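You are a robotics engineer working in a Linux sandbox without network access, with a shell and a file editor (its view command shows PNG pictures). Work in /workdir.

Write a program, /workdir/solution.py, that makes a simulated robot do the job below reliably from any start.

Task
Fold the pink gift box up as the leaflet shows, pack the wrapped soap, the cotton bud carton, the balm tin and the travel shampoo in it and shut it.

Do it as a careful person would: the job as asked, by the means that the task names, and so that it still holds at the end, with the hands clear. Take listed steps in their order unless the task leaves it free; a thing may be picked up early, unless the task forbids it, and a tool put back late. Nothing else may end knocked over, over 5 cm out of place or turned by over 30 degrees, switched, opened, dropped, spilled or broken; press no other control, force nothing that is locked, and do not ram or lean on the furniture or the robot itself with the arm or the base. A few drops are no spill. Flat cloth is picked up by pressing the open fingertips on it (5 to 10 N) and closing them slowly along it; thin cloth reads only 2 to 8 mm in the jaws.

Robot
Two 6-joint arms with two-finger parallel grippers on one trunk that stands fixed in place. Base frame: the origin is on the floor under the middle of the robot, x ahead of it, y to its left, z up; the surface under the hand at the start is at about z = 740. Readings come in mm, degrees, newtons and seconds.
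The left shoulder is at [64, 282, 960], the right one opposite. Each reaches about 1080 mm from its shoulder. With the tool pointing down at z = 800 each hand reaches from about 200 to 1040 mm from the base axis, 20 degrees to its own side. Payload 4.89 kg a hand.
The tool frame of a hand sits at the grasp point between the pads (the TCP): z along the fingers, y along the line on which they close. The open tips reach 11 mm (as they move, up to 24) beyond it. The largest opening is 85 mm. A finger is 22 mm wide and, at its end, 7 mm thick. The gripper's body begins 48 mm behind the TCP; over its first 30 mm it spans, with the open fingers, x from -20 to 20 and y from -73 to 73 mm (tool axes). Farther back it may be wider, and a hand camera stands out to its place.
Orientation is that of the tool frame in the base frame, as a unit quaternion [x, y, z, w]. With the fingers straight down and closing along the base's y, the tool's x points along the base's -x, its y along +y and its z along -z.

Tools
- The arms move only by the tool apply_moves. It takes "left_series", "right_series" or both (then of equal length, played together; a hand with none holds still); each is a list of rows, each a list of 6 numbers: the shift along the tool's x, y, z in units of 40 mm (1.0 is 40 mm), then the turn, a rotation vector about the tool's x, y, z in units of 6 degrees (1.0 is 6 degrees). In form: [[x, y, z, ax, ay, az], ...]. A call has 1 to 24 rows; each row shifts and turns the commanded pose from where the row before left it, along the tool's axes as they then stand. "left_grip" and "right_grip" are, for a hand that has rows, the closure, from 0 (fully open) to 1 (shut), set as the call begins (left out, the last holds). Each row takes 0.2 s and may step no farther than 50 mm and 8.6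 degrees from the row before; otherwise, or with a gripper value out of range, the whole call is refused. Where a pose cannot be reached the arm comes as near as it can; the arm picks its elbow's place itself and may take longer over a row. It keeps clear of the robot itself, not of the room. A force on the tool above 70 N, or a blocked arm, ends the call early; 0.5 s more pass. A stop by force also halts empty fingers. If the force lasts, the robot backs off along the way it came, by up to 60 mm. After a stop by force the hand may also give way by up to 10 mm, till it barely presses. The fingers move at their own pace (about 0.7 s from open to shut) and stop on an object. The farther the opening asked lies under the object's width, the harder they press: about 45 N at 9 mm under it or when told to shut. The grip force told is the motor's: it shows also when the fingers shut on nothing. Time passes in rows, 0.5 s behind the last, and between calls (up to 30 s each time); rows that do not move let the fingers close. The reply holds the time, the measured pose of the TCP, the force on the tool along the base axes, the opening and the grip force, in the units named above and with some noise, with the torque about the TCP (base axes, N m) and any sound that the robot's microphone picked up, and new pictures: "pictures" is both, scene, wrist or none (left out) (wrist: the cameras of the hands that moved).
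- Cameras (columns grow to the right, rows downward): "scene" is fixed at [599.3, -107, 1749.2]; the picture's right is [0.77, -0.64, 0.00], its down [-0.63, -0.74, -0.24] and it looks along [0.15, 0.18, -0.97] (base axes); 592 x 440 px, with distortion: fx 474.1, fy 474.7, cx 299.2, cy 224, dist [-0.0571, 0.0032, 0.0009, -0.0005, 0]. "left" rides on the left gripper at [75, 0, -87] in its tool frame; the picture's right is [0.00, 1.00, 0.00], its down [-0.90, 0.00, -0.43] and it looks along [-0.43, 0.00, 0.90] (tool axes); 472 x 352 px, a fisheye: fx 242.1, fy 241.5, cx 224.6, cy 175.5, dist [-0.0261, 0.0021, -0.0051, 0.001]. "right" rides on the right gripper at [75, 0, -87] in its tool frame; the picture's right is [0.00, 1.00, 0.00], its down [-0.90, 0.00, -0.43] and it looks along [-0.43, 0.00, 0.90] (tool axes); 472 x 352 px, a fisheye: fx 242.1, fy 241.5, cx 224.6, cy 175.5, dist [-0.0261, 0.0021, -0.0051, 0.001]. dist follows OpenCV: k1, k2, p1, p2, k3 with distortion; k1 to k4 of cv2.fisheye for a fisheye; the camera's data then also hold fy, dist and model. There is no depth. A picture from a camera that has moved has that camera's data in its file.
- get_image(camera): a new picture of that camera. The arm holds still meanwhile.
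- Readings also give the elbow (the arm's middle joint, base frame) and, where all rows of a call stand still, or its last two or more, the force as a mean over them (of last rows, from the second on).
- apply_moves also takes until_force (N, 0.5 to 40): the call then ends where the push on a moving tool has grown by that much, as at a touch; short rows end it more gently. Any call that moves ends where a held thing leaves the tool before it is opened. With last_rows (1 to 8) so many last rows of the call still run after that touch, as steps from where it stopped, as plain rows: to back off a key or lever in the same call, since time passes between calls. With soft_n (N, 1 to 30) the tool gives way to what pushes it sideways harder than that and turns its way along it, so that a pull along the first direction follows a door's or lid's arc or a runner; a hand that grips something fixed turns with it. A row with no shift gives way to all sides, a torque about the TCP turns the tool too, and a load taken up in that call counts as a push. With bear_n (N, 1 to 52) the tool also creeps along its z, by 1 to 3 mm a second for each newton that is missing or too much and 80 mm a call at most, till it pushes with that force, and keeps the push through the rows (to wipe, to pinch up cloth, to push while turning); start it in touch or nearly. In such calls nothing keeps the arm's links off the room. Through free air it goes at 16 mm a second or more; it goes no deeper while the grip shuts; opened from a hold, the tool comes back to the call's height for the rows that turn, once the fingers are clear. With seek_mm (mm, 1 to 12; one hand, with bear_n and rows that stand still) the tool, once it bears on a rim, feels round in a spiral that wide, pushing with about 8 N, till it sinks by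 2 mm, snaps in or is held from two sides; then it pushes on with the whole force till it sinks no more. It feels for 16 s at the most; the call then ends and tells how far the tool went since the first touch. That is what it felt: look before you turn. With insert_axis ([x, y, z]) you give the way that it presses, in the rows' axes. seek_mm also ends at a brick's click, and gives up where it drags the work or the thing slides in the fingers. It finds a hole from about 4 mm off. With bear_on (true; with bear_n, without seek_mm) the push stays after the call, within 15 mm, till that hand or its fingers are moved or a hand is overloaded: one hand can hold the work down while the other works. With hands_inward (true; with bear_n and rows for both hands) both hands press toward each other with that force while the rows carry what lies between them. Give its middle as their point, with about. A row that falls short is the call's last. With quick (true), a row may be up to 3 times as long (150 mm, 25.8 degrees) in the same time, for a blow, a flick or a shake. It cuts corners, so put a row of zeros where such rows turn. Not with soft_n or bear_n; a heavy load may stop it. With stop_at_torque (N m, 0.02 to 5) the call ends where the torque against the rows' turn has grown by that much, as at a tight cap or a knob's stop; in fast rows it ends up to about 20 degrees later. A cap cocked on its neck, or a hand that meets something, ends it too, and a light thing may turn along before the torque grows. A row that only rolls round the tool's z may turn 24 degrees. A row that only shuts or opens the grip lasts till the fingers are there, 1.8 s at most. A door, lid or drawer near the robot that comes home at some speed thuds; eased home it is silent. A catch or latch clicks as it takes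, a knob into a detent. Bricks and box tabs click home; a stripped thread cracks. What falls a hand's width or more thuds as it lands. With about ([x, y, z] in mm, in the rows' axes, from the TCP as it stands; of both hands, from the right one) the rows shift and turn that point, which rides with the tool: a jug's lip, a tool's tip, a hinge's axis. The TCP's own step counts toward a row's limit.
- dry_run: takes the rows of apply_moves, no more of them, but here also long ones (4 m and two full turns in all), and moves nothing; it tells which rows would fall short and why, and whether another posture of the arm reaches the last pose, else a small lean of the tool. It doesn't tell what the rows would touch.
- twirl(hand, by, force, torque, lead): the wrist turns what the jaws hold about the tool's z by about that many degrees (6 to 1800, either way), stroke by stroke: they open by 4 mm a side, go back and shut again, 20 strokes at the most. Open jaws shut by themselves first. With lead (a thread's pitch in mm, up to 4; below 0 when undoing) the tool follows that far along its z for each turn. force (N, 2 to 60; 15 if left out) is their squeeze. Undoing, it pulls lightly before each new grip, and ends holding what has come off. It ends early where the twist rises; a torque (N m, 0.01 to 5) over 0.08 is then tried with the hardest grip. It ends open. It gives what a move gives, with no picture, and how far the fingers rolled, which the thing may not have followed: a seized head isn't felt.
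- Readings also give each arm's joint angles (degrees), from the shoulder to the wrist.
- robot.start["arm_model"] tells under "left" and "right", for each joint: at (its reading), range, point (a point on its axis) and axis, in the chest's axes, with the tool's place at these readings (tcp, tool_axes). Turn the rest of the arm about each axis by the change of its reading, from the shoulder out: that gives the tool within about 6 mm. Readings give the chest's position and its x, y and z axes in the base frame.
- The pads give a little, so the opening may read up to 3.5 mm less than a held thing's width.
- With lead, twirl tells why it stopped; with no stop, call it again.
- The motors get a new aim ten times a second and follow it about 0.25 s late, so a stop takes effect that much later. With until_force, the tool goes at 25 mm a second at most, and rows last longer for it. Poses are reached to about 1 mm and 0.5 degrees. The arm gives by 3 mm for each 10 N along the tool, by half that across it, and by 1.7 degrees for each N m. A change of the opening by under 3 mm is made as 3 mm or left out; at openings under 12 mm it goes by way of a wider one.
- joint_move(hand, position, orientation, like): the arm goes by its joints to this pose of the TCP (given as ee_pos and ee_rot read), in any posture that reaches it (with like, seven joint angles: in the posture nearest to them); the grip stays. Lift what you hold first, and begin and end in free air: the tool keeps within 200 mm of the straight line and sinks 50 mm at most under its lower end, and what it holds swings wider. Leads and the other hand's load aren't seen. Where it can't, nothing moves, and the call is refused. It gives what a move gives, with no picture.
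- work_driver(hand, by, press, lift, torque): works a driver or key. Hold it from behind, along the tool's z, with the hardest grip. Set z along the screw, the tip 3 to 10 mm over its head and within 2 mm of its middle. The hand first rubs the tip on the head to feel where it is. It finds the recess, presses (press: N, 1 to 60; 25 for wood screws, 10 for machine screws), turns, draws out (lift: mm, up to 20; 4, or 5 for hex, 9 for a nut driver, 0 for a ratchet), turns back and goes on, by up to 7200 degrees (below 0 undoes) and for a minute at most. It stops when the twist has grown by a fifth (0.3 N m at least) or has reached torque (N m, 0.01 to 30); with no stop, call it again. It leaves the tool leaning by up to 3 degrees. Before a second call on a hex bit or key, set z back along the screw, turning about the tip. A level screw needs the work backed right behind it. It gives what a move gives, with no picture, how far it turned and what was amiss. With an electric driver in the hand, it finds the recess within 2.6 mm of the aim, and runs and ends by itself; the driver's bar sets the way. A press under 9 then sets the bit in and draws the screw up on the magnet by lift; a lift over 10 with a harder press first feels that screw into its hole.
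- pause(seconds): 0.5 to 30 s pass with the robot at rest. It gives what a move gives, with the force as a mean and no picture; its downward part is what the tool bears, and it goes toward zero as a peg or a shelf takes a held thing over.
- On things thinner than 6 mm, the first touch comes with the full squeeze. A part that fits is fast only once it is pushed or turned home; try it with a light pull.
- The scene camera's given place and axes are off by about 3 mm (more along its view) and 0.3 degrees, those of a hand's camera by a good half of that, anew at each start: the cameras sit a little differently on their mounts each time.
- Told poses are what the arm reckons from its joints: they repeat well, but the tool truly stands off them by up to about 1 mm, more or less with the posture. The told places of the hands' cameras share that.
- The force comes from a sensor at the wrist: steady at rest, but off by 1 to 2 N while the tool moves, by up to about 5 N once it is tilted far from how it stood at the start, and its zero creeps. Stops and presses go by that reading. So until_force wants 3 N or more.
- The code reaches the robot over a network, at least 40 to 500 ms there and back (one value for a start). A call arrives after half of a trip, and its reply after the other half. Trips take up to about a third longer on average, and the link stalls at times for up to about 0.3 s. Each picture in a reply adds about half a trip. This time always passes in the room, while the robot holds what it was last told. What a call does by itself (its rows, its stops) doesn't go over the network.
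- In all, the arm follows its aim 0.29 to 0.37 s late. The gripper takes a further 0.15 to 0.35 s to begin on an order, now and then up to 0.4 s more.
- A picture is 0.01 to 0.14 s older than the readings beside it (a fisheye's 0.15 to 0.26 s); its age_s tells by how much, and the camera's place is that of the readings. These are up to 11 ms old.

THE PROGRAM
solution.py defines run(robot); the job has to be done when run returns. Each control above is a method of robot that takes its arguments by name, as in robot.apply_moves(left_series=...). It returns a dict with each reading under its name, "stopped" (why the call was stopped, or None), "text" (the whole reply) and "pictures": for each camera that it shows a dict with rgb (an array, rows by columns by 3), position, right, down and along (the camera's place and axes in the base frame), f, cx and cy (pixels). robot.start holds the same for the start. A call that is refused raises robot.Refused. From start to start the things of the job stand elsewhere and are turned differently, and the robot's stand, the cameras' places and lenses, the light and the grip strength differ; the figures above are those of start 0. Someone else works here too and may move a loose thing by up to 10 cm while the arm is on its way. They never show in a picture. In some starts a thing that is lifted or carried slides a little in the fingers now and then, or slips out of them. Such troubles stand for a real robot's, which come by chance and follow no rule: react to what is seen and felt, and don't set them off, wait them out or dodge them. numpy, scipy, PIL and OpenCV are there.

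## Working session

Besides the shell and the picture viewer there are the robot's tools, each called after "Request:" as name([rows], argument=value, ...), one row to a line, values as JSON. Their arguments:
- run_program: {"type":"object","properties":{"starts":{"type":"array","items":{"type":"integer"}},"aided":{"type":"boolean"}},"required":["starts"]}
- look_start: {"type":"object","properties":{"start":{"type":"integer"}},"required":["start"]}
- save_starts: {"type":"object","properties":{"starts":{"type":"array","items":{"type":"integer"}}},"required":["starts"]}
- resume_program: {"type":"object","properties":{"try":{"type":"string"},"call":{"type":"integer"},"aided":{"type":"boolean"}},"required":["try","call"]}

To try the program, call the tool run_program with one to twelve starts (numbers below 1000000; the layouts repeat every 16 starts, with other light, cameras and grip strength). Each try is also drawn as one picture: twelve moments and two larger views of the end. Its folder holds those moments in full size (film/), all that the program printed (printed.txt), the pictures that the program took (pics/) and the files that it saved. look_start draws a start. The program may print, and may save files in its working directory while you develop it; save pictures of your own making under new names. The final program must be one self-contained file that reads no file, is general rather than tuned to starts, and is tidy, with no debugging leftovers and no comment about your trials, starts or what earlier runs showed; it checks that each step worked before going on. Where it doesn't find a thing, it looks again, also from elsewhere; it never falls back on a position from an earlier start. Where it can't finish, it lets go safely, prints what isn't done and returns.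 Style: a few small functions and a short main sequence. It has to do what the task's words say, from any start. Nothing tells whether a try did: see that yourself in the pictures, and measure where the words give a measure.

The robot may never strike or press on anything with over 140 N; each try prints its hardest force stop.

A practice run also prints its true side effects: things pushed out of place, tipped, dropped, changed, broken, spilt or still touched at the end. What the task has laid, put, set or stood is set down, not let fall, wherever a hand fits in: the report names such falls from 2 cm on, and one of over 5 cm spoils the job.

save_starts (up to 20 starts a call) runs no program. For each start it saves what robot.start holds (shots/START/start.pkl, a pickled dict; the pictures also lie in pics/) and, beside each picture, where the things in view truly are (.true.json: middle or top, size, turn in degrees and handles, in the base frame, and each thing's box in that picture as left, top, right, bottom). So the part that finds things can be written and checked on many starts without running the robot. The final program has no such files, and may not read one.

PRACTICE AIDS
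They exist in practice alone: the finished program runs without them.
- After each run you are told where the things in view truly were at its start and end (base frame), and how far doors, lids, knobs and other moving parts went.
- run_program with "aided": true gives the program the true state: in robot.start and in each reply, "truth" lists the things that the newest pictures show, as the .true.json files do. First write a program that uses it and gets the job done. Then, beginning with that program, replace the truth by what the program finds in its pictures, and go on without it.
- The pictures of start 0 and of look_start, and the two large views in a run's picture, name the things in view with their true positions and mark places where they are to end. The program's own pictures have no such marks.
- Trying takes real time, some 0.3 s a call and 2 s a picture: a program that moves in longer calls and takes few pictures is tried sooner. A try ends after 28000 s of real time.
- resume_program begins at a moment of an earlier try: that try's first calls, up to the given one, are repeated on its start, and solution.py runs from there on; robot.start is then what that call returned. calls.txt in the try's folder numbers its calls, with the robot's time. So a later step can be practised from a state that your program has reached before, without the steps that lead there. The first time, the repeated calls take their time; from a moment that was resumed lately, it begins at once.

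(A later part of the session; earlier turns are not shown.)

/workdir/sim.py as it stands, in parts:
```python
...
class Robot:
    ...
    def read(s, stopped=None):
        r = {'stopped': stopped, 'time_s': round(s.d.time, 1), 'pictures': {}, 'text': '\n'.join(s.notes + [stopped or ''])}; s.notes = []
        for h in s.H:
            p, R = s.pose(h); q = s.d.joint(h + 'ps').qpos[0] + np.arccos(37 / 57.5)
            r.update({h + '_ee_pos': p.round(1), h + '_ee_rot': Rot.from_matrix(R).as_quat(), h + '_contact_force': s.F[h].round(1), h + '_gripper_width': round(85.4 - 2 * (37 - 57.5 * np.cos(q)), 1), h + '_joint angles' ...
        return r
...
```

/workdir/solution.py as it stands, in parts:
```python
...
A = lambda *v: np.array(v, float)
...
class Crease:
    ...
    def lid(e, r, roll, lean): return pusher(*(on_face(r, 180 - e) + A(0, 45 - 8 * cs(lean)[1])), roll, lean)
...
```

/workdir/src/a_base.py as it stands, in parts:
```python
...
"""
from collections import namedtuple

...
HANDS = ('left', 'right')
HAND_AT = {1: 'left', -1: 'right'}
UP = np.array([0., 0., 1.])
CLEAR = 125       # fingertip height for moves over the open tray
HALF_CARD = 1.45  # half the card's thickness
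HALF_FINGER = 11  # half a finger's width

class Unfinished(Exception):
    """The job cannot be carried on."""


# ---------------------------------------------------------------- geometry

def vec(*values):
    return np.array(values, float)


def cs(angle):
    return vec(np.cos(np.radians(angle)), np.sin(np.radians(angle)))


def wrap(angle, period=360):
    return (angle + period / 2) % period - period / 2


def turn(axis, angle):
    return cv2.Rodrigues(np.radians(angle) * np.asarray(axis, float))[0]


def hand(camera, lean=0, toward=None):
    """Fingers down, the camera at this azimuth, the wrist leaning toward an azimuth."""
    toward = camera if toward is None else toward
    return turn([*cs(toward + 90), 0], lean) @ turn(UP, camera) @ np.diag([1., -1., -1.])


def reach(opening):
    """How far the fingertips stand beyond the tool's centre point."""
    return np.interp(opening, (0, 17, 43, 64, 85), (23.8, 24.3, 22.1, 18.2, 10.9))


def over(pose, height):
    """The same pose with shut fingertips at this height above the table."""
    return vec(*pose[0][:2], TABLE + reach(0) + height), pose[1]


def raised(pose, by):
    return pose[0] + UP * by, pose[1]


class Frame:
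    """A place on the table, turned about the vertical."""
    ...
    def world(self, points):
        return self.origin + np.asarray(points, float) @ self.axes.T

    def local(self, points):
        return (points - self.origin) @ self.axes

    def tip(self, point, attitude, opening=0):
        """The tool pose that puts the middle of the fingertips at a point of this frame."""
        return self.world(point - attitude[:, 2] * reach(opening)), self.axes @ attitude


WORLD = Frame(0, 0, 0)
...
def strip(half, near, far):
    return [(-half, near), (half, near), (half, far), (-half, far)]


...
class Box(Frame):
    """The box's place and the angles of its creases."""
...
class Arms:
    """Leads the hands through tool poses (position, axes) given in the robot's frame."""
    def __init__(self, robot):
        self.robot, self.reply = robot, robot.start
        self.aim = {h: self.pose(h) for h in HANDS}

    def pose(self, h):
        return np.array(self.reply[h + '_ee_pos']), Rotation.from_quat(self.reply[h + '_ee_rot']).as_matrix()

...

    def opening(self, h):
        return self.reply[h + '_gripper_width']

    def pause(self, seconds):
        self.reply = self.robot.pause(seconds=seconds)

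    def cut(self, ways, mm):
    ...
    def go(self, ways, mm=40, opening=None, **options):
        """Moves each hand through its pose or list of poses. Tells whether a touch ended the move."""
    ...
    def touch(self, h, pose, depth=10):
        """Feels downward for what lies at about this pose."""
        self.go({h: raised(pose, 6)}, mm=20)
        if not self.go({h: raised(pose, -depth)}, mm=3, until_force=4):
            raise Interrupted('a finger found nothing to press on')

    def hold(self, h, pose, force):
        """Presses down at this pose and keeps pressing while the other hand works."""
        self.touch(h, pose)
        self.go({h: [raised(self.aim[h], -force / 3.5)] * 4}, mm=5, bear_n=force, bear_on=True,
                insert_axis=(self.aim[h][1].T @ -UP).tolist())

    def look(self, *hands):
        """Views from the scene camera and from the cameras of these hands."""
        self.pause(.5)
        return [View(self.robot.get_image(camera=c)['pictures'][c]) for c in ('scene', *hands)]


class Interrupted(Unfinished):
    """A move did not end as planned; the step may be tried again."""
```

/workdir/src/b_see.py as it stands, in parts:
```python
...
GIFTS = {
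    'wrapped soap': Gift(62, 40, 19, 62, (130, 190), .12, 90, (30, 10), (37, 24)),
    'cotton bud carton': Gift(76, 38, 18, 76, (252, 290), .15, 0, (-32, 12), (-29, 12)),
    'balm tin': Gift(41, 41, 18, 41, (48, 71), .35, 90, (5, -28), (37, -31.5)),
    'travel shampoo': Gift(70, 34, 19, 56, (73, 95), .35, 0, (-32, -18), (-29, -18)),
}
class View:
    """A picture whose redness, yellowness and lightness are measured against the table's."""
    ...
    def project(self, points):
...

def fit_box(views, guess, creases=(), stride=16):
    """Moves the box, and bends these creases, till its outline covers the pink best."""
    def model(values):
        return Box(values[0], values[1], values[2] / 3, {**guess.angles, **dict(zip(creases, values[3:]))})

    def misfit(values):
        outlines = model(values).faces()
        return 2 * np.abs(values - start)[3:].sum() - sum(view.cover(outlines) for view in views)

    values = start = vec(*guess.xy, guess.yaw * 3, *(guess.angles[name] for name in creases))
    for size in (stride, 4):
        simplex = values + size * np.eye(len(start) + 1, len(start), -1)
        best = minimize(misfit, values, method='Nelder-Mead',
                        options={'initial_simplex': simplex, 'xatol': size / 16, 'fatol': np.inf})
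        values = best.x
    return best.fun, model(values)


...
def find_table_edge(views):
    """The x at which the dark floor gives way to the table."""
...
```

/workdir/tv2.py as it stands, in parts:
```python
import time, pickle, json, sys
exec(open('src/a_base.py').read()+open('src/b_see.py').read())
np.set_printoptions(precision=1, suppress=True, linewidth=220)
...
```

```bash
cd /workdir; grep "T\[" runs/015_start1/log.txt | sed -E 's/[RL][bf]e=[0-9.]* ?//g' | cut -c1-150 | head -12; grep -n "def run" -A12 runs/016_start1/solution.py | tail -5 | cut -c1-250
python3 - <<'E'
s=open('src/a_base.py').read()
s=s.replace('''class Unfinished(Exception):
    """The job cannot be carried on."""
''','''class Unfinished(Exception):
    """The job cannot be carried on."""


class Interrupted(Unfinished):
    """A move did not end as planned; the step may be tried again."""
''')
s=s.replace('''

class Interrupted(Unfinished):
    """A move did not end as planned; the step may be tried again."""


''','''

''',1) if False else s
i=s.rindex('class Interrupted'); s=s[:i]
s=s.replace('''        self.aim = {h: self.pose(h) for h in HANDS}

''','''        self.aim = {h: self.pose(h) for h in HANDS}
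        self.mount = dict.fromkeys(HANDS, CAMERA_MOUNT)

''',1)
s=s.replace('''        """Views from the scene camera and from the cameras of these hands."""
        self.pause(.5)
        return [View(self.robot.get_image(camera=c)['pictures'][c]) for c in ('scene', *hands)]
''','''        """Views from the cameras of these hands, once they are at rest."""
        self.pause(.5)
        return [View({**self.picture(h), 'position': self.pose(h)[0] + self.pose(h)[1] @ self.mount[h]})
                for h in hands]

    def picture(self, camera):
        return self.robot.get_image(camera=camera)['pictures'][camera]
''')
s=s.replace("UP = np.array([0., 0., 1.])\n","UP = np.array([0., 0., 1.])\nCAMERA_MOUNT = np.array([75., 0., -87.])\n")
s=s.replace('''    def opening(self, h):
        return self.reply[h + '_gripper_width']
''','''    def opening(self, h):
        return self.reply[h + '_gripper_width']

    def grips(self, h):
        return self.reply[h + '_grasp_force'] > 6
''')
open('src/a_base.py','w').write(s)
s=open('src/b_see.py').read()
s=s.replace('''def fit_box(''','''def true_mount(view, pose):
    """Where a hand's camera really sits, from where it sees the corners of the open fingertips."""
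    def dark_run(x, y):
        points = np.dstack(np.broadcast_arrays(x, y, reach(85))) @ pose[1].T + pose[0]
        light = cv2.remap(view.colour[..., 2], view.project(points).astype(np.float32), None, cv2.INTER_LINEAR)
        rise = np.maximum(np.diff(np.exp(light).mean(axis=1)), 1e-6)
        return np.average(run[1:, 0] - .125, weights=rise ** 3)

    run = np.arange(0, 16, .25)[:, None]
    x = np.mean([dark_run(run, s * np.arange(46, 50)) for s in (1, -1)])
    one, other = (50 - dark_run(x - np.arange(4, 8), s * (50 - run)) for s in (1, -1))
    seen, real = vec(x, (one - other) / 2, reach(85)), vec(9.3, 0, reach(85))
    mount = real - (seen - CAMERA_MOUNT) * 84.8 / (one + other)
    return mount if np.linalg.norm(mount - CAMERA_MOUNT) < 10 else CAMERA_MOUNT


def fit_box(''')
open('src/b_see.py','w').write(s)
E
cat > src/c_fold.py <<'E'
# ---------------------------------------------------------------- folding

class Crease:
    """A fold line of the flat card: a point on it, the azimuth of the free edge and its distance."""

    def __init__(self, x, y, azimuth, length):
        self.at, self.out, self.length = vec(x, y, 0), vec(*cs(azimuth), 0), length

    def point(self, u, z):
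        return self.at + self.out * u + UP * z


def outward(s):
    return 90 - 90 * s


def on_face(radius, angle):
    """The point (out, up) on the outer face of a panel that stands at this angle."""
    return radius * cs(angle) + HALF_CARD * (cs(angle - 90) + (0, 1))


def feel_edge(arms, box, h, crease, attitude, level, floor=0):
    """Feels for a panel's free edge. Returns the pose that puts the finger's face at (out, up)."""
    def finger(u, z):
        return box.tip(crease.point(u, z), attitude)

    arms.go({h: finger(crease.length + 19, level)})
    if not arms.go({h: finger(crease.length, level)}, mm=1.5, until_force=3.5):
        raise Interrupted('a finger missed the edge of the card')
    offset = (arms.aim[h][0] - finger(crease.length, 0)[0]) @ box.axes @ crease.out
    return lambda u, z: finger(u + offset, z + floor)


def arc(face, radius, top):
    return [face(*radius * cs(a)) for a in np.linspace(0, top, int(top / 4) + 1)]


def prise(arms, box, h, crease, attitude, top, angle):
    """Bends a flat panel up by friction at its edge, so that the edge then stays off the table."""
    length = crease.length
    beside = box.tip(crease.point(length + 19, 2), attitude)
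    if angle > 20:
        arms.go({h: beside}, mm=20)
        return lambda u, z: box.tip(crease.point(u + HALF_FINGER, z), attitude)
    arms.touch(h, beside, 7)
    floor = arms.aim[h][0][2] - beside[0][2] + 2
    face = feel_edge(arms, box, h, crease, attitude, floor + 1.2, floor)
    bite = [face(length + 3, 0), face(length + 2, -1)] + [face(length - 5.5, -1)] * 2
    arms.go({h: bite + arc(face, length - 5.5, top)[1:]}, mm=3 + length / 50)
    arms.go({h: arc(face, length - 2.7, top)[:1:-1] + [face(length + 4, length / 8), face(length + 4, 0)]}, mm=8)
    return face


def fold_panel(arms, box, name, crease):
    """Folds a side or a wing right over and lets it spring back upright."""
    h, length = HAND_AT[name[1]], crease.length
    top = np.degrees(np.arcsin(17 / length))
    face = prise(arms, box, h, crease, hand(outward(name[1])), top, box.angles[name])
    slope = [cs(a) * (length - 3.5, length) - (0, .13 * length) for a in np.linspace(7, 62, 10)]
    arms.go({h: [face(u, max(z, 0)) for u, z in slope]}, mm=5)
    arms.go({h: [face(*on_face(.76 * length, a)) for a in np.linspace(90, 161, 6)]}, mm=6)
    arms.pause(8)
    back = [face(*on_face(.76 * length, a)) for a in np.linspace(161, 90, 4)]
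    arms.go({h: back + [face(.6 * length, .76 * length)]}, mm=10)


def hold_base(arms, box, s):
    """The hand of side s gets ready while the other one presses the base down."""
    holder = box.tip(vec(-42 * s, 0, 6), hand(outward(-s), 20))
    arms.go({HAND_AT[s]: box.tip(vec(145 * s, 0, CLEAR), hand(outward(s))), HAND_AT[-s]: over(holder, CLEAR)},
            opening=0)
    arms.hold(HAND_AT[-s], holder, 32)


def fold_side(arms, box, s):
    hold_base(arms, box, s)
    fold_panel(arms, box, ('side', s), Crease(81.5 * s, 0, outward(s), 45))


def sweep_ear(arms, box, s, e, top, dwell):
    """Sweeps the back (e = 1) or front (e = -1) ear of an upright side inward."""
    h, attitude = HAND_AT[s], hand(outward(s) - 40 * s * e)

    def behind(angle, gap=0):
        cos, sin = cs(angle)
        normal = vec(s * cos, e * sin, 0)
        finger = np.abs(normal @ attitude[:, :2]) @ (HALF_FINGER, 8)
        on_ear = vec(81.5 * s - 38 * s * sin, 66 * e + 38 * e * cos, 16)
        return box.tip(on_ear + normal * (HALF_CARD + gap + finger), attitude)

    arms.go({h: [over(behind(-45, 20), 75), behind(-45, 20)]})
    arms.go({h: [behind(a, max(0, 4 - a / 4)) for a in np.linspace(-45, top, 14)]}, mm=14)
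    arms.pause(dwell)
    arms.go({h: [behind(a) for a in np.linspace(top, 70, 5)] + [behind(55, 12), over(behind(55, 12), 75)]}, mm=25)


def fold_ears(arms, box, s):
    hold_base(arms, box, s)
    for name, e, top, dwell in (('back ear', 1, 165, 8), ('front ear', -1, 150, 4)):
        if box.angles[name, s] < 60:
            sweep_ear(arms, box, s, e, top, dwell)
    nudge = ((30, 75), (30, 28), (0, 28), (0, 28), (20, 28))
    arms.go({HAND_AT[s]: [box.tip(vec(s * (92.5 + u), 0, z), hand(outward(s))) for u, z in nudge]}, mm=25)


FRONT = Crease(15, -69.2, -90, 94.6)


def hold_for_front(arms, box, attitude):
    holder = box.tip(vec(-8, 35, 6), hand(150, 25, 125))
    arms.go({'left': box.tip(FRONT.point(113, CLEAR), attitude), 'right': over(holder, CLEAR)}, opening=0)
    arms.hold('right', holder, 32)


def raise_front(arms, box):
    hold_for_front(arms, box, hand(90))
    face = prise(arms, box, 'left', FRONT, hand(90), 30, 2 * box.angles['front'])
    arms.go({'left': arc(face, 90, 55)}, mm=6)
    arms.go({'left': [face(30, 76), face(-4, 76)]}, mm=7)
    arms.pause(5)
    arms.go({'left': [face(30, 72), face(80, 60)]}, mm=15)


def roll_front(arms, box):
    """Rolls the inner wall over the ears, pinches it to the front wall and presses its tabs home."""
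    def outer(u, z, opening):
        return box.tip(FRONT.point(u - opening / 2, z), hand(0), opening)

    def inner(*places):
        return [outer(u + 34, z, 34) for u, z in places]

    hold_for_front(arms, box, hand(0))
    arms.go({'left': inner((88, 100), (88, 58))}, opening=34)
    arms.go({'left': inner((64, 58), (33, 72), (8, 80), (-6, 78), (-17, 69), (-23, 58), (-24, 49))}, mm=6)
    arms.go({'left': inner((-25, 40), (-25, 30), (-24, 14))}, mm=5, until_force=25)
    arms.go({'left': [outer(HALF_CARD, 14, 24)] * 2}, opening=22)
    lifting = ((14, 22), (15, 20), (16, 18), (17, 15), (18, 12), (20, 10), (20, 10))
    arms.go({'left': [outer(HALF_CARD, z, opening) for z, opening in lifting]}, opening=6)
    arms.go({'left': [outer(HALF_CARD, 14, 10)] * 2})
    arms.go({'left': [outer(HALF_CARD, 14, 10)] * 2}, opening=24)
    arms.rise('left', height=80)
    rim = box.tip(vec(0, -65, 50), hand(0))
    arms.go({'left': [over(rim, 80)] * 3}, opening=0)
    arms.hold('left', rim, 30)


def hold_tray(arms, box, waiting):
    """The left hand presses the base down while the right one goes to its waiting poses."""
    holder = box.tip(vec(30, 0, 6), hand(-45, 25))
    arms.go({'left': over(holder, CLEAR), 'right': waiting}, opening=0)
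    arms.hold('left', holder, 25)


def raise_back(arms, box):
    """A leaning finger under the overhanging edge of the lid swings back wall and lid up."""
    winged = box.angles['wing', -1] > 45
    edge, radii = (78.5, (163, 160)) if winged else (70.5, (175, 190))
    attitude = hand(0, 33, 180)

    def under(angle, out=0):
        u, z = on_face(np.interp(angle, (0, 90), radii), angle)
        overlap = np.interp(angle, (0, 90), (20, 30))
        return box.tip(vec(-edge - out, 77.1 + u, z) + attitude @ (-HALF_FINGER, 0, overlap), attitude)

    hold_tray(arms, box, [box.tip(vec(-160, 140, 190), hand(90)), over(under(0, 35), CLEAR)])
    arms.go({'right': [under(-2, 35), under(-2)]}, mm=25)
    arms.go({'right': [under(a) for a in np.linspace(0, 45, 10)]}, mm=20)
    arms.go({'right': [under(a) for a in np.linspace(50, 96, 10)]}, mm=25)
    if winged:
        arms.pause(8)
    away = [under(25, 45), over(under(25, 45), 190), box.tip(vec(-160, 140, 190), hand(90))]
    arms.go({'right': [under(a) for a in np.linspace(85, 25, 7)] + away})


def lid_holder(box, s):
    return box.tip(vec(-20 * s, 167, 9), hand(outward(-s), 30, 90 + 110 * s))


def fold_flap(arms, box):
    """Presses the lid flat and folds the flap only part way: its spring is what holds the lid shut."""
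    attitude, flap = hand(90, 20, 0), Crease(-20, 242.1, 90, 37)
    hold_tray(arms, box, over(lid_holder(box, 1), 175))
    arms.hold('right', lid_holder(box, 1), 38)
    arms.rise('left', height=170)
    arms.go({'left': [box.tip(point, attitude) for point in (vec(130, 300, 170), flap.point(57, 60))]})
    face = feel_edge(arms, box, 'left', flap, attitude, -8)
    arms.go({'left': [face(*cs(a) * (32.5, 37) - (0, 8)) for a in np.linspace(0, 62, 11)]}, mm=5)
    arms.go({'left': face(*on_face(25, 100))}, mm=6)
    arms.go({'left': [face(42, 28), face(42, 70)]}, mm=15)
    arms.go({'left': box.tip(vec(135, 300, 70), hand(0))})


def fold_wing(arms, box, s):
    wing, holder = Crease(77 * s, 167, outward(s), 36.3), lid_holder(box, s)
    arms.go({HAND_AT[s]: box.tip(wing.point(55, CLEAR), hand(outward(s))), HAND_AT[-s]: over(holder, CLEAR)},
            opening=0)
    arms.hold(HAND_AT[-s], holder, 38)
    fold_panel(arms, box, ('wing', s), wing)


# ---------------------------------------------------------------- shutting

SHUT_AT = 35      # X at which both hands work on the lid
SHUT_OPENING = 78
TUCKING = hand(-90, 35, 0)


def pusher(box, u, z, roll=90, lean=0):
    """Shut fingers behind the back wall's crease, pushing forward."""
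    return box.tip(vec(SHUT_AT, 69.1 + u + np.interp(roll, (90, 135, 180), (11, 13, 8)), z), hand(roll, lean, 90))


def on_lid(box, ajar, radius, roll, lean):
    return pusher(box, *on_face(radius, 180 - ajar) + (0, 45 - 8 * cs(lean)[1]), roll, lean)


def straddle(box, y, z, lean):
    """Open fingers, the rear one at (y, z) behind the back wall and the front one on the lid."""
    y, z = (y, z) + cs(180 - lean) * SHUT_OPENING / 2
    return box.tip(vec(SHUT_AT, y, z), hand(180, lean, 90), SHUT_OPENING)


def cage(box, ajar, y=70):
    return straddle(box, y, 37, ajar + np.degrees(np.arcsin(11 * cs(ajar)[0] / SHUT_OPENING)))


def tucker(box, y, z):
    return box.tip(vec(SHUT_AT - 6.5, y - HALF_FINGER, z + 4.6), TUCKING)


def on_flap(box, ajar, bend):
    return tucker(box, *(69.1, 45) + 128 * cs(180 - ajar) + on_face(27, 180 - ajar + bend))


def bring_lid_over(arms, box):
    """The left hand holds the tray's corner while the right one swings the lid forward and cages it."""
    corner = box.tip(vec(64, -66, 52), TUCKING)
    arms.go({'left': over(corner, 150), 'right': [box.tip(vec(-130, 234, 200), hand(110)), pusher(box, 165, 200)]},
            opening=0)
    arms.hold('left', corner, 22)
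    swing = [pusher(box, *172 * cs(a) - (0, 13)) for a in np.linspace(35, 90, 10)]
    arms.go({'right': [pusher(box, 165, 85)] + swing}, mm=25)
    keys = [*np.linspace((90, 110, 90, 0), (65, 100, 90, 0), 4), *np.linspace((60, 95, 105, 4), (36, 72, 180, 26), 7)]
    arms.go({'right': [on_lid(box, *key) for key in keys]}, mm=14)
    arms.go({'right': [straddle(box, 80, 58, 26)] * 2}, mm=8, opening=SHUT_OPENING)
    arms.go({'right': [cage(box, 30, 80), cage(box, 30, 72)]}, mm=8)


def shut(arms, box):
    """The left hand tucks the flap in behind the front wall while the right one lowers the lid."""
    bring_lid_over(arms, box)
    arms.go({'left': [raised(arms.aim['left'], 12), box.tip(vec(85, -110, 70), TUCKING)]})
    arms.rise('left')
    arms.go({'left': tucker(box, -72, 125), 'right': cage(box, 30)})
    way = {ajar: on_flap(box, ajar, bend) for ajar, bend in ((30, 40), (29, 55), (27, 70), (24, 85), (21, 100))}
    way.update({ajar: tucker(box, y, z) for ajar, y, z in ((19, -52.5, 62), (16, -54, 57), (13, -56, 54), (9, -59, 54))})
    arms.go({'left': list(way.values()), 'right': [cage(box, ajar) for ajar in way]}, mm=5)
    arms.go({'left': [tucker(box, -80, 62), tucker(box, -100, 110)]}, mm=15)
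    arms.go({'right': cage(box, 3)}, mm=5)
    arms.go({'right': cage(box, -1)}, mm=5, until_force=15)
    arms.pause(8)
    position, axes = arms.aim['right']
    arms.go({'right': (position + box.axes @ (0, 8, 12), axes)}, mm=3)


E
cat > src/d_job.py <<'E'
# ---------------------------------------------------------------- moving things

BLANK_MIDDLE = 57  # Y of the flat blank's middle
BITE = 6           # height of the fingertips above a gift's underside
CARRY = 30         # height of a carried gift above the table


def posed_by_middle(x, y, yaw):
    return Frame(*vec(x, y) - BLANK_MIDDLE * cs(yaw + 90), yaw)


def route(box, station):
    """Places of the box on its way to the station: it is drawn clear of the leaflet before it turns."""
    swing = wrap(station.yaw - box.yaw)
    x, y = station.world((0, BLANK_MIDDLE, 0))[:2]
    pivot = (x, y) if abs(swing) < 45 else (x + 35, 0)
    keys = [(*box.world((0, BLANK_MIDDLE, 0))[:2], box.yaw), (*pivot, box.yaw), (*pivot, box.yaw + swing),
            (x, y, box.yaw + swing)]
    legs = [np.linspace(a, b, 1 + int(np.linalg.norm(np.subtract(a, b) * (1, 1, 4)) / 20 + 1))[1:]
            for a, b in zip(keys, keys[1:])]
    return [posed_by_middle(*key) for key in np.vstack(legs)]


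def draggers(box, station):
    """Where and how both hands press on the box, and the box's azimuth on which the left one stands."""
    if box.angles['side', 1] > 45:
        return {HAND_AT[s]: (vec(48 * s, 0, 0), hand(outward(s), 20)) for s in (1, -1)}, 0
    swing = wrap(station.yaw - box.yaw)
    azimuth = round((90 - box.yaw - 10 * np.sign(swing)) / 90) * 90 % 360
    points = {0: (104, 0), 90: (0, 200), 180: (-104, 0), 270: (0, -105)}
    return {HAND_AT[s]: (vec(*points[(azimuth + outward(s)) % 360], 0), hand(azimuth + 90)) for s in (1, -1)}, azimuth


def drag(arms, box, station):
    """Two fingertips draw the box along its route, as far as the hands can turn. Returns its place."""
    fingers, azimuth = draggers(box, station)

    def at(place, z):
        return {h: place.tip(point + UP * z, attitude) for h, (point, attitude) in fingers.items()}

    arms.go(at(box, CLEAR), opening=0)
    seen = fit_box(arms.look(*HANDS), box)[1]
    if np.linalg.norm(seen.xy - box.xy) > 12 or abs(wrap(seen.yaw - box.yaw)) > 4:
        return seen
    arms.go(at(box, 12))
    arms.go(at(box, 1 - 1.5 * (box.angles['side', 1] < 45)), mm=3)
    way = list(takewhile(lambda place: abs(wrap(place.yaw + azimuth - 90)) < 57, route(box, station)))
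    arms.go({h: [at(place, 1 - 1.5 * (box.angles['side', 1] < 45))[h] for place in way] for h in HANDS}, mm=25)
    return Box(*way[-1].xy, way[-1].yaw, box.angles)


def room(box, station, points):
    """How far points lie from what the box sweeps on its route and the hands need at the station."""
    def outside(place, half, front):
        x, y, _ = place.local(np.column_stack([points, np.zeros(len(points))])).T
        return np.hypot(np.maximum(abs(x) - half, 0), np.maximum(abs(y - (280 - front) / 2) - (280 + front) / 2, 0))

    return np.min([outside(station, 165, 195)] + [outside(place, 127, 166) for place in route(box, station)], axis=0)


def stand_by(s):
    return WORLD.tip(vec(600, 300 * s, 220), hand(180 - 60 * s))


def gripping(name, place, s, height):
    """The pose of the hand of side s across a gift whose underside is at this height."""
    gift, easy = GIFTS[name], 180 - 30 * s
    camera = easy + wrap(place.yaw - easy, 180) if gift.length > gift.width else 180
    return WORLD.tip(vec(*place.xy, height + BITE), hand(camera), gift.width)


def pick_up(arms, name, place, s):
    """Closes in on a gift by sight, grips it gently and lifts it."""
    h, width = HAND_AT[s], GIFTS[name].width
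    arms.go({h: gripping(name, place, s, 150), HAND_AT[-s]: stand_by(-s)}, opening=85)
    for height in (90, 30, 30, 30):
        arms.go({h: gripping(name, place, s, height)})
        aimed, place = place, find_gift(arms.look(h), name, place.xy)
        miss = np.inf if place is None else np.linalg.norm(place.xy - aimed.xy)
        if miss > (150 if height > 30 else 25):
            raise Interrupted(f'the {name} is no longer where it was')
        if height == 30 and miss < 6:
            break
    arms.go({h: [gripping(name, place, s, 20)] * 3}, opening=width + 20)
    if arms.go({h: gripping(name, place, s, 0)}, mm=5, until_force=6):
        raise Interrupted(f'a finger met something beside the {name}')
    arms.go({h: arms.aim[h]}, opening=width - 3)
    if not arms.grips(h) or abs(arms.opening(h) - width) > 6:
        arms.go({h: arms.aim[h]}, opening=width + 20)
        raise Interrupted(f'the {name} is not in the fingers')
    arms.go({h: raised(arms.aim[h], CARRY)}, mm=15)


def set_down(arms, name, h, pose):
    """Lowers the gift till it rests, at about this pose, and lets go of it."""
    arms.go({h: raised(pose, -5)}, mm=3, until_force=3.5)
    arms.go({h: [arms.aim[h]] * 2}, opening=GIFTS[name].width + 5)
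    arms.go({h: raised(arms.aim[h], 22)}, mm=11)


def push_back(arms, box, name, h, attitude):
    """The back of a shut finger pushes a gift that lies across the tray to its home."""
    gift = GIFTS[name]
    start, end = (vec(gift.home[0], y - gift.width / 2 - 13.5, 9) for y in (gift.drop[1] - 6, gift.home[1]))
    arms.go({h: [raised(box.tip(start, attitude), 24)] * 3}, opening=0)
    arms.go({h: [box.tip(start, attitude), box.tip(end, attitude), box.tip(end - (0, 5, 0), attitude)]}, mm=6)


def put_in(arms, box, name, s):
    """Carries the held gift over the tray's side, lowers it where there is room and slides it home."""
    h, gift = HAND_AT[s], GIFTS[name]
    attitude = hand(gift.lengthwise or outward(s))
    pushed = gift.home[1] - gift.drop[1] > 20
    gate = box.tip(vec(200 * s, -60, CARRY + BITE), attitude, gift.width)
    arms.go({h: gate}, mm=30)
    seen = find_gift(arms.look(h), name, gate[0][:2], 70, CARRY)
    offset = (seen.origin - gate[0]) @ gate[1][:, 0] * attitude[:, 0] if seen else 0

    def above(xy, z):
        return box.tip(vec(*xy, 2 * HALF_CARD + BITE + z) - offset, attitude, gift.width)

    arms.go({h: [raised(gate, 65 - CARRY), above(gift.drop, 62)]}, mm=25)
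    if arms.go({h: above(gift.drop, 7)}, mm=5, until_force=4) and arms.aim[h][0][2] > above(gift.drop, 15)[0][2]:
        arms.go({h: [above(gift.drop, 62), raised(gate, 65 - CARRY), raised(gate, 10 - CARRY)]}, mm=25)
        set_down(arms, name, h, raised(gate, -CARRY))
        raise Interrupted(f'the {name} met something on its way in')
    rest = gift.drop if pushed else gift.home
    arms.go({h: above(rest, 7)}, mm=8)
    set_down(arms, name, h, above(rest, 0))
    if pushed:
        push_back(arms, box, name, h, attitude)


# ---------------------------------------------------------------- the job

LOOKOUTS = ((500, 280, 15), (700, 280, 0), (600, 150, 0), (560, 360, 10))


class Bench:
    """Keeps track of the box, its station and the gifts that are still to be packed."""

    def __init__(self, arms):
        self.arms = arms
        self.box = self.search('pink gift box', find_blank, 2)
        self.gifts = {name: find_gift(self.views, name) for name in GIFTS}
        edge = find_table_edge(self.views) or self.search("table's edge", find_table_edge)
        self.station = Frame(edge + 205, np.interp(edge, (295, 345, 420), (90, 60, 0)), 90)
        for name in GIFTS:
            self.gifts[name] = self.gifts[name] or self.search_gift(name)

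    def search(self, what, find, least=1):
        """Looks from one lookout after another till something is found."""
        arms, self.views = self.arms, []
        arms.rise(*HANDS, height=260)
        for count, (x, y, lean) in enumerate(LOOKOUTS, 1):
            arms.go({HAND_AT[s]: WORLD.tip(vec(x, y * s, 290), hand(180, lean, 0)) for s in (1, -1)}, opening=85)
            if arms.mount['left'] is CAMERA_MOUNT:
                arms.mount = {h: true_mount(view, arms.pose(h)) for h, view in zip(HANDS, arms.look(*HANDS))}
            self.views += arms.look(*HANDS) + [View(arms.picture('scene'))]
            found = count >= least and find(self.views)
            if found:
                return found
        raise Unfinished(f'the {what} was not found')

    def search_gift(self, name):
        return self.search(name, lambda views: find_gift(views, name))

    def watch(self, angles=()):
        """Looks at the box from both sides; its creases may by now have these angles."""
        arms, before, angles = self.arms, self.box, dict(angles)
        arms.rise(*HANDS, height=190)
        place = Frame(*before.xy, 90)
        arms.go({HAND_AT[s]: place.tip(vec(130 * s, 50, 190), hand(outward(s), 20)) for s in (1, -1)}, opening=0)
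        views = arms.look(*HANDS)
        guesses = [Box(*before.xy, before.yaw, {**before.angles, **angles})] + [before] * bool(angles)
        self.box = min((fit_box(views, guess, list(angles)) for guess in guesses), key=lambda fit: fit[0])[1]
        self.views = views + [View(arms.picture('scene'))]
        self.gifts = {name: find_gift(self.views, name) or place for name, place in self.gifts.items()}

    def side_of(self, place):
        return 1 if place.xy[1] > self.station.xy[1] else -1

    def parking(self, name):
        """The nearest free spot for a gift that is in the way."""
        x = self.station.xy[0] - 205
        spots = np.array([(x + dx, y) for dx in range(80, 361, 20) for y in range(-360, 361, 20)], float)
        others = [np.linalg.norm(spots - place.xy, axis=1) for other, place in self.gifts.items() if other != name]
        lack = np.maximum(65 - room(self.box, self.station, spots), 110 - np.min(others + [110 + 0 * spots[:, 0]], axis=0))
        return spots[np.argmin(np.linalg.norm(spots - self.gifts[name].xy, axis=1) + 30 * np.maximum(lack, 0))]

    def park(self, name):
        arms, spot = self.arms, self.parking(name)
        place = self.gifts[name]
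        s = self.side_of(Frame(*(spot + place.xy) / 2, 0))
        h = HAND_AT[s]
        pick_up(arms, name, place, s)
        position, axes = arms.aim[h]
        there = vec(*spot, position[2] - CARRY), axes
        arms.go({h: [raised(there, CARRY), raised(there, 12)]}, mm=25)
        self.gifts[name] = Frame(*spot, place.yaw)
        set_down(arms, name, h, there)

    def attempt(self, action, *args):
        """Runs an action; a move that is interrupted leaves the next look to tell what to do."""
        try:
            return action(*args)
        except Interrupted as reason:
            print('Looking again:', reason)
            self.let_go()

    def let_go(self):
        """Sets down whatever a hand still holds."""

    def make_ready(self):
        """Moves gifts out of the way and the box to its station, where need be."""
        for _ in range(14):
            near = [name for name, place in self.gifts.items()
                    if room(self.box, self.station, [place.xy])[0] < GIFTS[name].length / 2 + 12]
            off = np.abs([*self.box.xy - self.station.xy, wrap(self.box.yaw - 90)])
            if near:
                self.attempt(self.park, near[0])
            elif np.any(off > ((22, 40, 8) if self.box.angles['side', 1] > 45 else (6, 20, 3))):
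                self.box = self.attempt(drag, self.arms, self.box, self.station) or self.box
            else:
                return
            self.watch()
        raise Unfinished('the box could not be brought to the edge of the table')

    def fold(self, what, action, args, goal):
        """Does a step till the creases are seen to have their angles, given with their tolerances."""
        for _ in range(3):
            self.make_ready()
            self.attempt(action, self.arms, self.box, *args)
            self.watch({name: angle for name, (angle, _) in goal.items()})
            if all(abs(self.box.angles[name] - angle) <= slack for name, (angle, slack) in goal.items()):
                return
        raise Unfinished(f'{what} did not work')

    def packed(self, name):
        place = find_gift(self.views, name, self.box.xy, base=2 * HALF_CARD)
        return place is not None and np.all(np.abs(self.box.local(place.origin)[:2]) < (55, 45))

    def fetch(self, name):
        s = self.side_of(self.gifts[name])
        pick_up(self.arms, name, self.gifts[name], s)
        put_in(self.arms, self.box, name, s)

    def pack(self, name):
        for _ in range(4):
            self.make_ready()
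            self.attempt(self.fetch, name)
            del self.gifts[name]
            self.watch()
            if self.packed(name):
                return
            self.gifts[name] = find_gift(self.views, name) or self.search_gift(name)
        raise Unfinished(f'packing the {name} did not work')


FOLDS = (
    *[('raising a side', fold_side, [s], {('side', s): (90, 20)}) for s in (1, -1)],
    *[('turning the ears in', fold_ears, [s], {('back ear', s): (90, 35), ('front ear', s): (90, 35)}) for s in (-1, 1)],
    ('raising the front wall', raise_front, [], {'front': (45, 25), 'rim': (25, 60), 'inner': (5, 60)}),
    ('rolling the front wall over', roll_front, [], {'front': (90, 10), 'rim': (90, 45), 'inner': (90, 45)}),
    ('raising the back wall', raise_back, [], {'back': (45, 25)}),
    ('folding the flap', fold_flap, [], {'back': (4, 15), 'flap': (45, 25)}),
    *[('folding a wing', fold_wing, [s], {('wing', s): (93, 15)}) for s in (1, -1)],
    ('raising the lid', raise_back, [], {'back': (45, 20)}),
)
SHUTTING = ('shutting the lid', shut, [], {'back': (88, 10), 'lid': (93, 10), 'flap': (85, 45)})


def run(robot):
    arms = Arms(robot)
    try:
        bench = Bench(arms)
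        for step in FOLDS:
            bench.fold(*step)
        for name in GIFTS:
            bench.pack(name)
        bench.fold(*SHUTTING)
        print('The box is folded, packed and shut.')
    except (Unfinished, robot.Refused) as reason:
        print('Not done:', reason)
E
sed -i 's/^from collections import namedtuple/from collections import namedtuple\nfrom itertools import takewhile/' src/a_base.py
sed -i "s/(-32, 12), (-29, 12))/(-29, 12), (-29, 36))/" src/b_see.py
cat > src/dev.py <<'E'


# ======== dev
import pickle, time, traceback
np.set_printoptions(precision=1, suppress=True, linewidth=200)
LOG = open('log.txt', 'w'); TR = {}; N = [0, 0]
def log(*a): print(*a, file=LOG, flush=True)
SHORT = {'right lid wing':('wing',1),'left lid wing':('wing',-1),'right back ear':('back ear',1),'left back ear':('back ear',-1),'right front ear':('front ear',1),'left front ear':('front ear',-1),'right side':('side',1),'left side':('side',-1),'lid':'lid','back wall':'back','lid flap':'flap','front wall':'front','wall top':'rim','inner wall':'inner'}
def nm(k): return k if isinstance(k, str) else ''.join(w[0] for w in k[0].split()) + '+-'[k[1] < 0]
class Spy:
    def __init__(s, robot): s.robot = robot; s.start = robot.start; s.Refused = robot.Refused; s.t = 0
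    def __getattr__(s, name):
        def call(**kw):
            r = getattr(s.robot, name)(**kw); N[0] += 1; s.t = r.get('time_s', s.t)
            for t in r.get('truth', []) or []: TR[t['name']] = t
            extra = [l for l in r['text'].split('\n') if name != 'get_image' and not l.startswith(('time_s', 'left_', 'right_', 'chest', 'left joints', 'right joints', 'taken', 'head pan')) and 'changed by as much' not in l and l.strip()]
            if extra: log(f'   [{N[0]}] note:', ' / '.join(extra)[:260])
            return r
        return call
def true_angles(): return {k: TR['pink gift box ' + n]['now'] for n, k in SHORT.items() if 'pink gift box ' + n in TR}
def gift_err(name, p):
    t = TR.get(name)
    return p and t and vec(*p.xy - t['centre'][:2], wrap(p.yaw - t['yaw'] - 90 * (name[0] == 't'), 180) * (name[0] != 'b'))
LAST = {}
def report(b, tag, keys=()):
    t = TR.get('pink gift box'); A = true_angles(); x = b.box
    ch = {k: v for k, v in A.items() if abs(v - LAST.get(k, 0)) > 2.5 or k in keys}; LAST.update(ch)
    log(f'[{N[0]}] t={b.arms.robot.t:.0f} {tag} off{vec(*x.xy - b.station.xy, wrap(x.yaw - 90))}', t and f"err{vec(*x.xy - t['centre'][:2], wrap(x.yaw - t['yaw']))}" + (f" tilt{t['tilt']}" if t['tilt'] else ''),
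        *[f'{nm(k)}={x.angles[k]:.0f}/{ch.get(k, np.nan):.0f}' for k in {**dict.fromkeys(keys), **ch}])
    pickle.dump(dict(pics=[v.camera for v in b.views], truth=dict(TR), box=(*x.xy, x.yaw, x.angles), keys=list(keys)), open(f'w{N[0]:03}.pkl', 'wb'))
def wrap_method(cls, name, after=None, before=None):
    f = getattr(cls, name)
    def g(self, *a, **k):
        if before: before(self, *a)
        r = f(self, *a, **k)
        if after: after(self, r, *a)
        return r
    setattr(cls, name, g)
wrap_method(Bench, 'watch', lambda b, r, ang=(): report(b, 'watch', dict(ang)))
def _init(b, r, arms):
    log('mount', *[m - CAMERA_MOUNT for m in arms.mount.values()], 'station', b.station.xy, *[gift_err(n, p) for n, p in b.gifts.items()]); report(b, 'survey')
wrap_method(Bench, '__init__', _init)
def _attempt(self, action, *args):
    log(f'[{N[0]}] >', action.__name__, *[a for a in args if isinstance(a, (str, int))])
    try: return action(*args)
    except Interrupted as reason:
        log(f'[{N[0]}] INTERRUPTED', str(reason)[:200], [f.name + ':' + str(f.lineno) for f in traceback.extract_tb(reason.__traceback__)][1:]); print('Looking again:', reason); self.let_go()
Bench.attempt = _attempt
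_find = find_gift
def find_gift(views, name, near=None, radius=150, base=0):
    p = _find(views, name, near, radius, base)
    if near is not None:
        t = TR.get(name); log(f'   [{N[0]}] see {name[:6]} base{base:.0f}', gift_err(name, p), t and (t['centre'][2], t['tilt']))
        pickle.dump(dict(pics=[v.camera for v in views], truth=dict(TR), args=(name, near, radius, base)), open(f'g{N[0]:03}.pkl', 'wb'))
    return p
def inside(b):
    t = TR.get('pink gift box')
    if t:
        F = Frame(*t['centre'][:2], t['yaw'])
        log('   inside', *[f"{n[:4]}{vec(*F.local(np.array(TR[n]['centre'])), wrap(TR[n]['yaw'] - t['yaw'], 180), TR[n]['tilt']).round().astype(int)}" for n in GIFTS if n in TR and n not in b.gifts])
wrap_method(Bench, 'pack', lambda b, r, n: inside(b))
def resumed(robot, edge, box, angles, gifts=tuple(GIFTS)):
    arms = Arms(Spy(robot)); b = Bench.__new__(Bench); b.arms = arms
    b.station = Frame(edge + 205, np.interp(edge, (295, 345, 420), (90, 60, 0)), 90); b.box = Box(*box, angles)
    b.gifts = {}; b.search('x', lambda v: 1, 1); b.gifts = {n: find_gift(b.views, n) for n in gifts}; b.watch(); return b
TRAY = {**{(n, s): 90 for n in ('side', 'back ear', 'front ear') for s in (1, -1)}, 'front': 90, 'rim': 90, 'inner': 90}
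OPEN = {**TRAY, 'back': 45, 'flap': 45, ('wing', 1): 93, ('wing', -1): 93}
_run = run
def run(robot):
    t0 = time.time()
    try: experiment(robot)
    except Exception: log(traceback.format_exc()[-900:])
    log(f'real {time.time() - t0:.0f}s')
def experiment(robot): _run(Spy(robot))
E
cat > mk.sh <<'E'
#!/bin/sh
# mk.sh [experiment file | final]
cd /workdir
if [ "$1" = final ]; then cat src/a_base.py src/b_see.py src/c_fold.py src/d_job.py > solution.py
else cat src/a_base.py src/b_see.py src/c_fold.py src/d_job.py src/dev.py $1 > solution.py; fi
python3 -m py_compile solution.py && wc -l solution.py
E
chmod +x mk.sh; cat > x1.py <<'E'
def experiment(robot):
    b = Bench(Arms(Spy(robot))); b.make_ready()
E
./mk.sh x1.py
```

```text
   T[2]  ([663.0, 4.0, 741.0], 92.0, 0) R=90.0 L=90.0 front=90.0 top=97.4 inner=58.6
   T[4]  ([663.0, 4.0, 741.0], 92.0, 0) R=90.0 L=90.0 front=88.6 top=93.4 inner=66.3
   T[6]  ([663.0, 4.0, 741.0], 92.0, 0) R=90.0 L=90.0 front=89.0 top=84.8 inner=78.6
   T[9]  ([663.0, 4.0, 742.0], 92.0, 0) R=90.0 L=90.0 front=90.1 top=69.3 inner=109.0
   T[11]  ([663.0, 4.0, 743.0], 92.0, 1) R=90.0 L=90.0 back=0.9 front=89.9 top=71.2 inner=108.9
   T[13]  ([663.0, 4.0, 744.0], 92.0, 2) R=90.0 L=90.0 back=2.1 front=89.9 top=71.1 inner=109.0
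   T[16]  ([663.0, 4.0, 741.0], 92.0, 0) R=90.0 L=90.0 front=90.1 top=73.4 inner=106.9
   T[22] box ([663.0, 4.0, 742.0], 92.0, 0) R=90.0 L=90.0 front=89.6 top=76.2 inner=102.7
308-        dry(g, f'{x} shut', 'right', C.tip([-150, 100, 190], hand(135)), C.tip([-25, 280, 190], hand(90)), C.tip([-25, 280, 40], hand(90)))
309-    H = hand(0)
310-    g.go(left=B.tip([0, -65, 100], H), grip={'left': 1})
311-    for n in (12, 30):
312-        press(g, B, 'left', (0, -65), H, n, 50); T(g, 'left'); rise(g, 'left', z=70)
1044 solution.py
```

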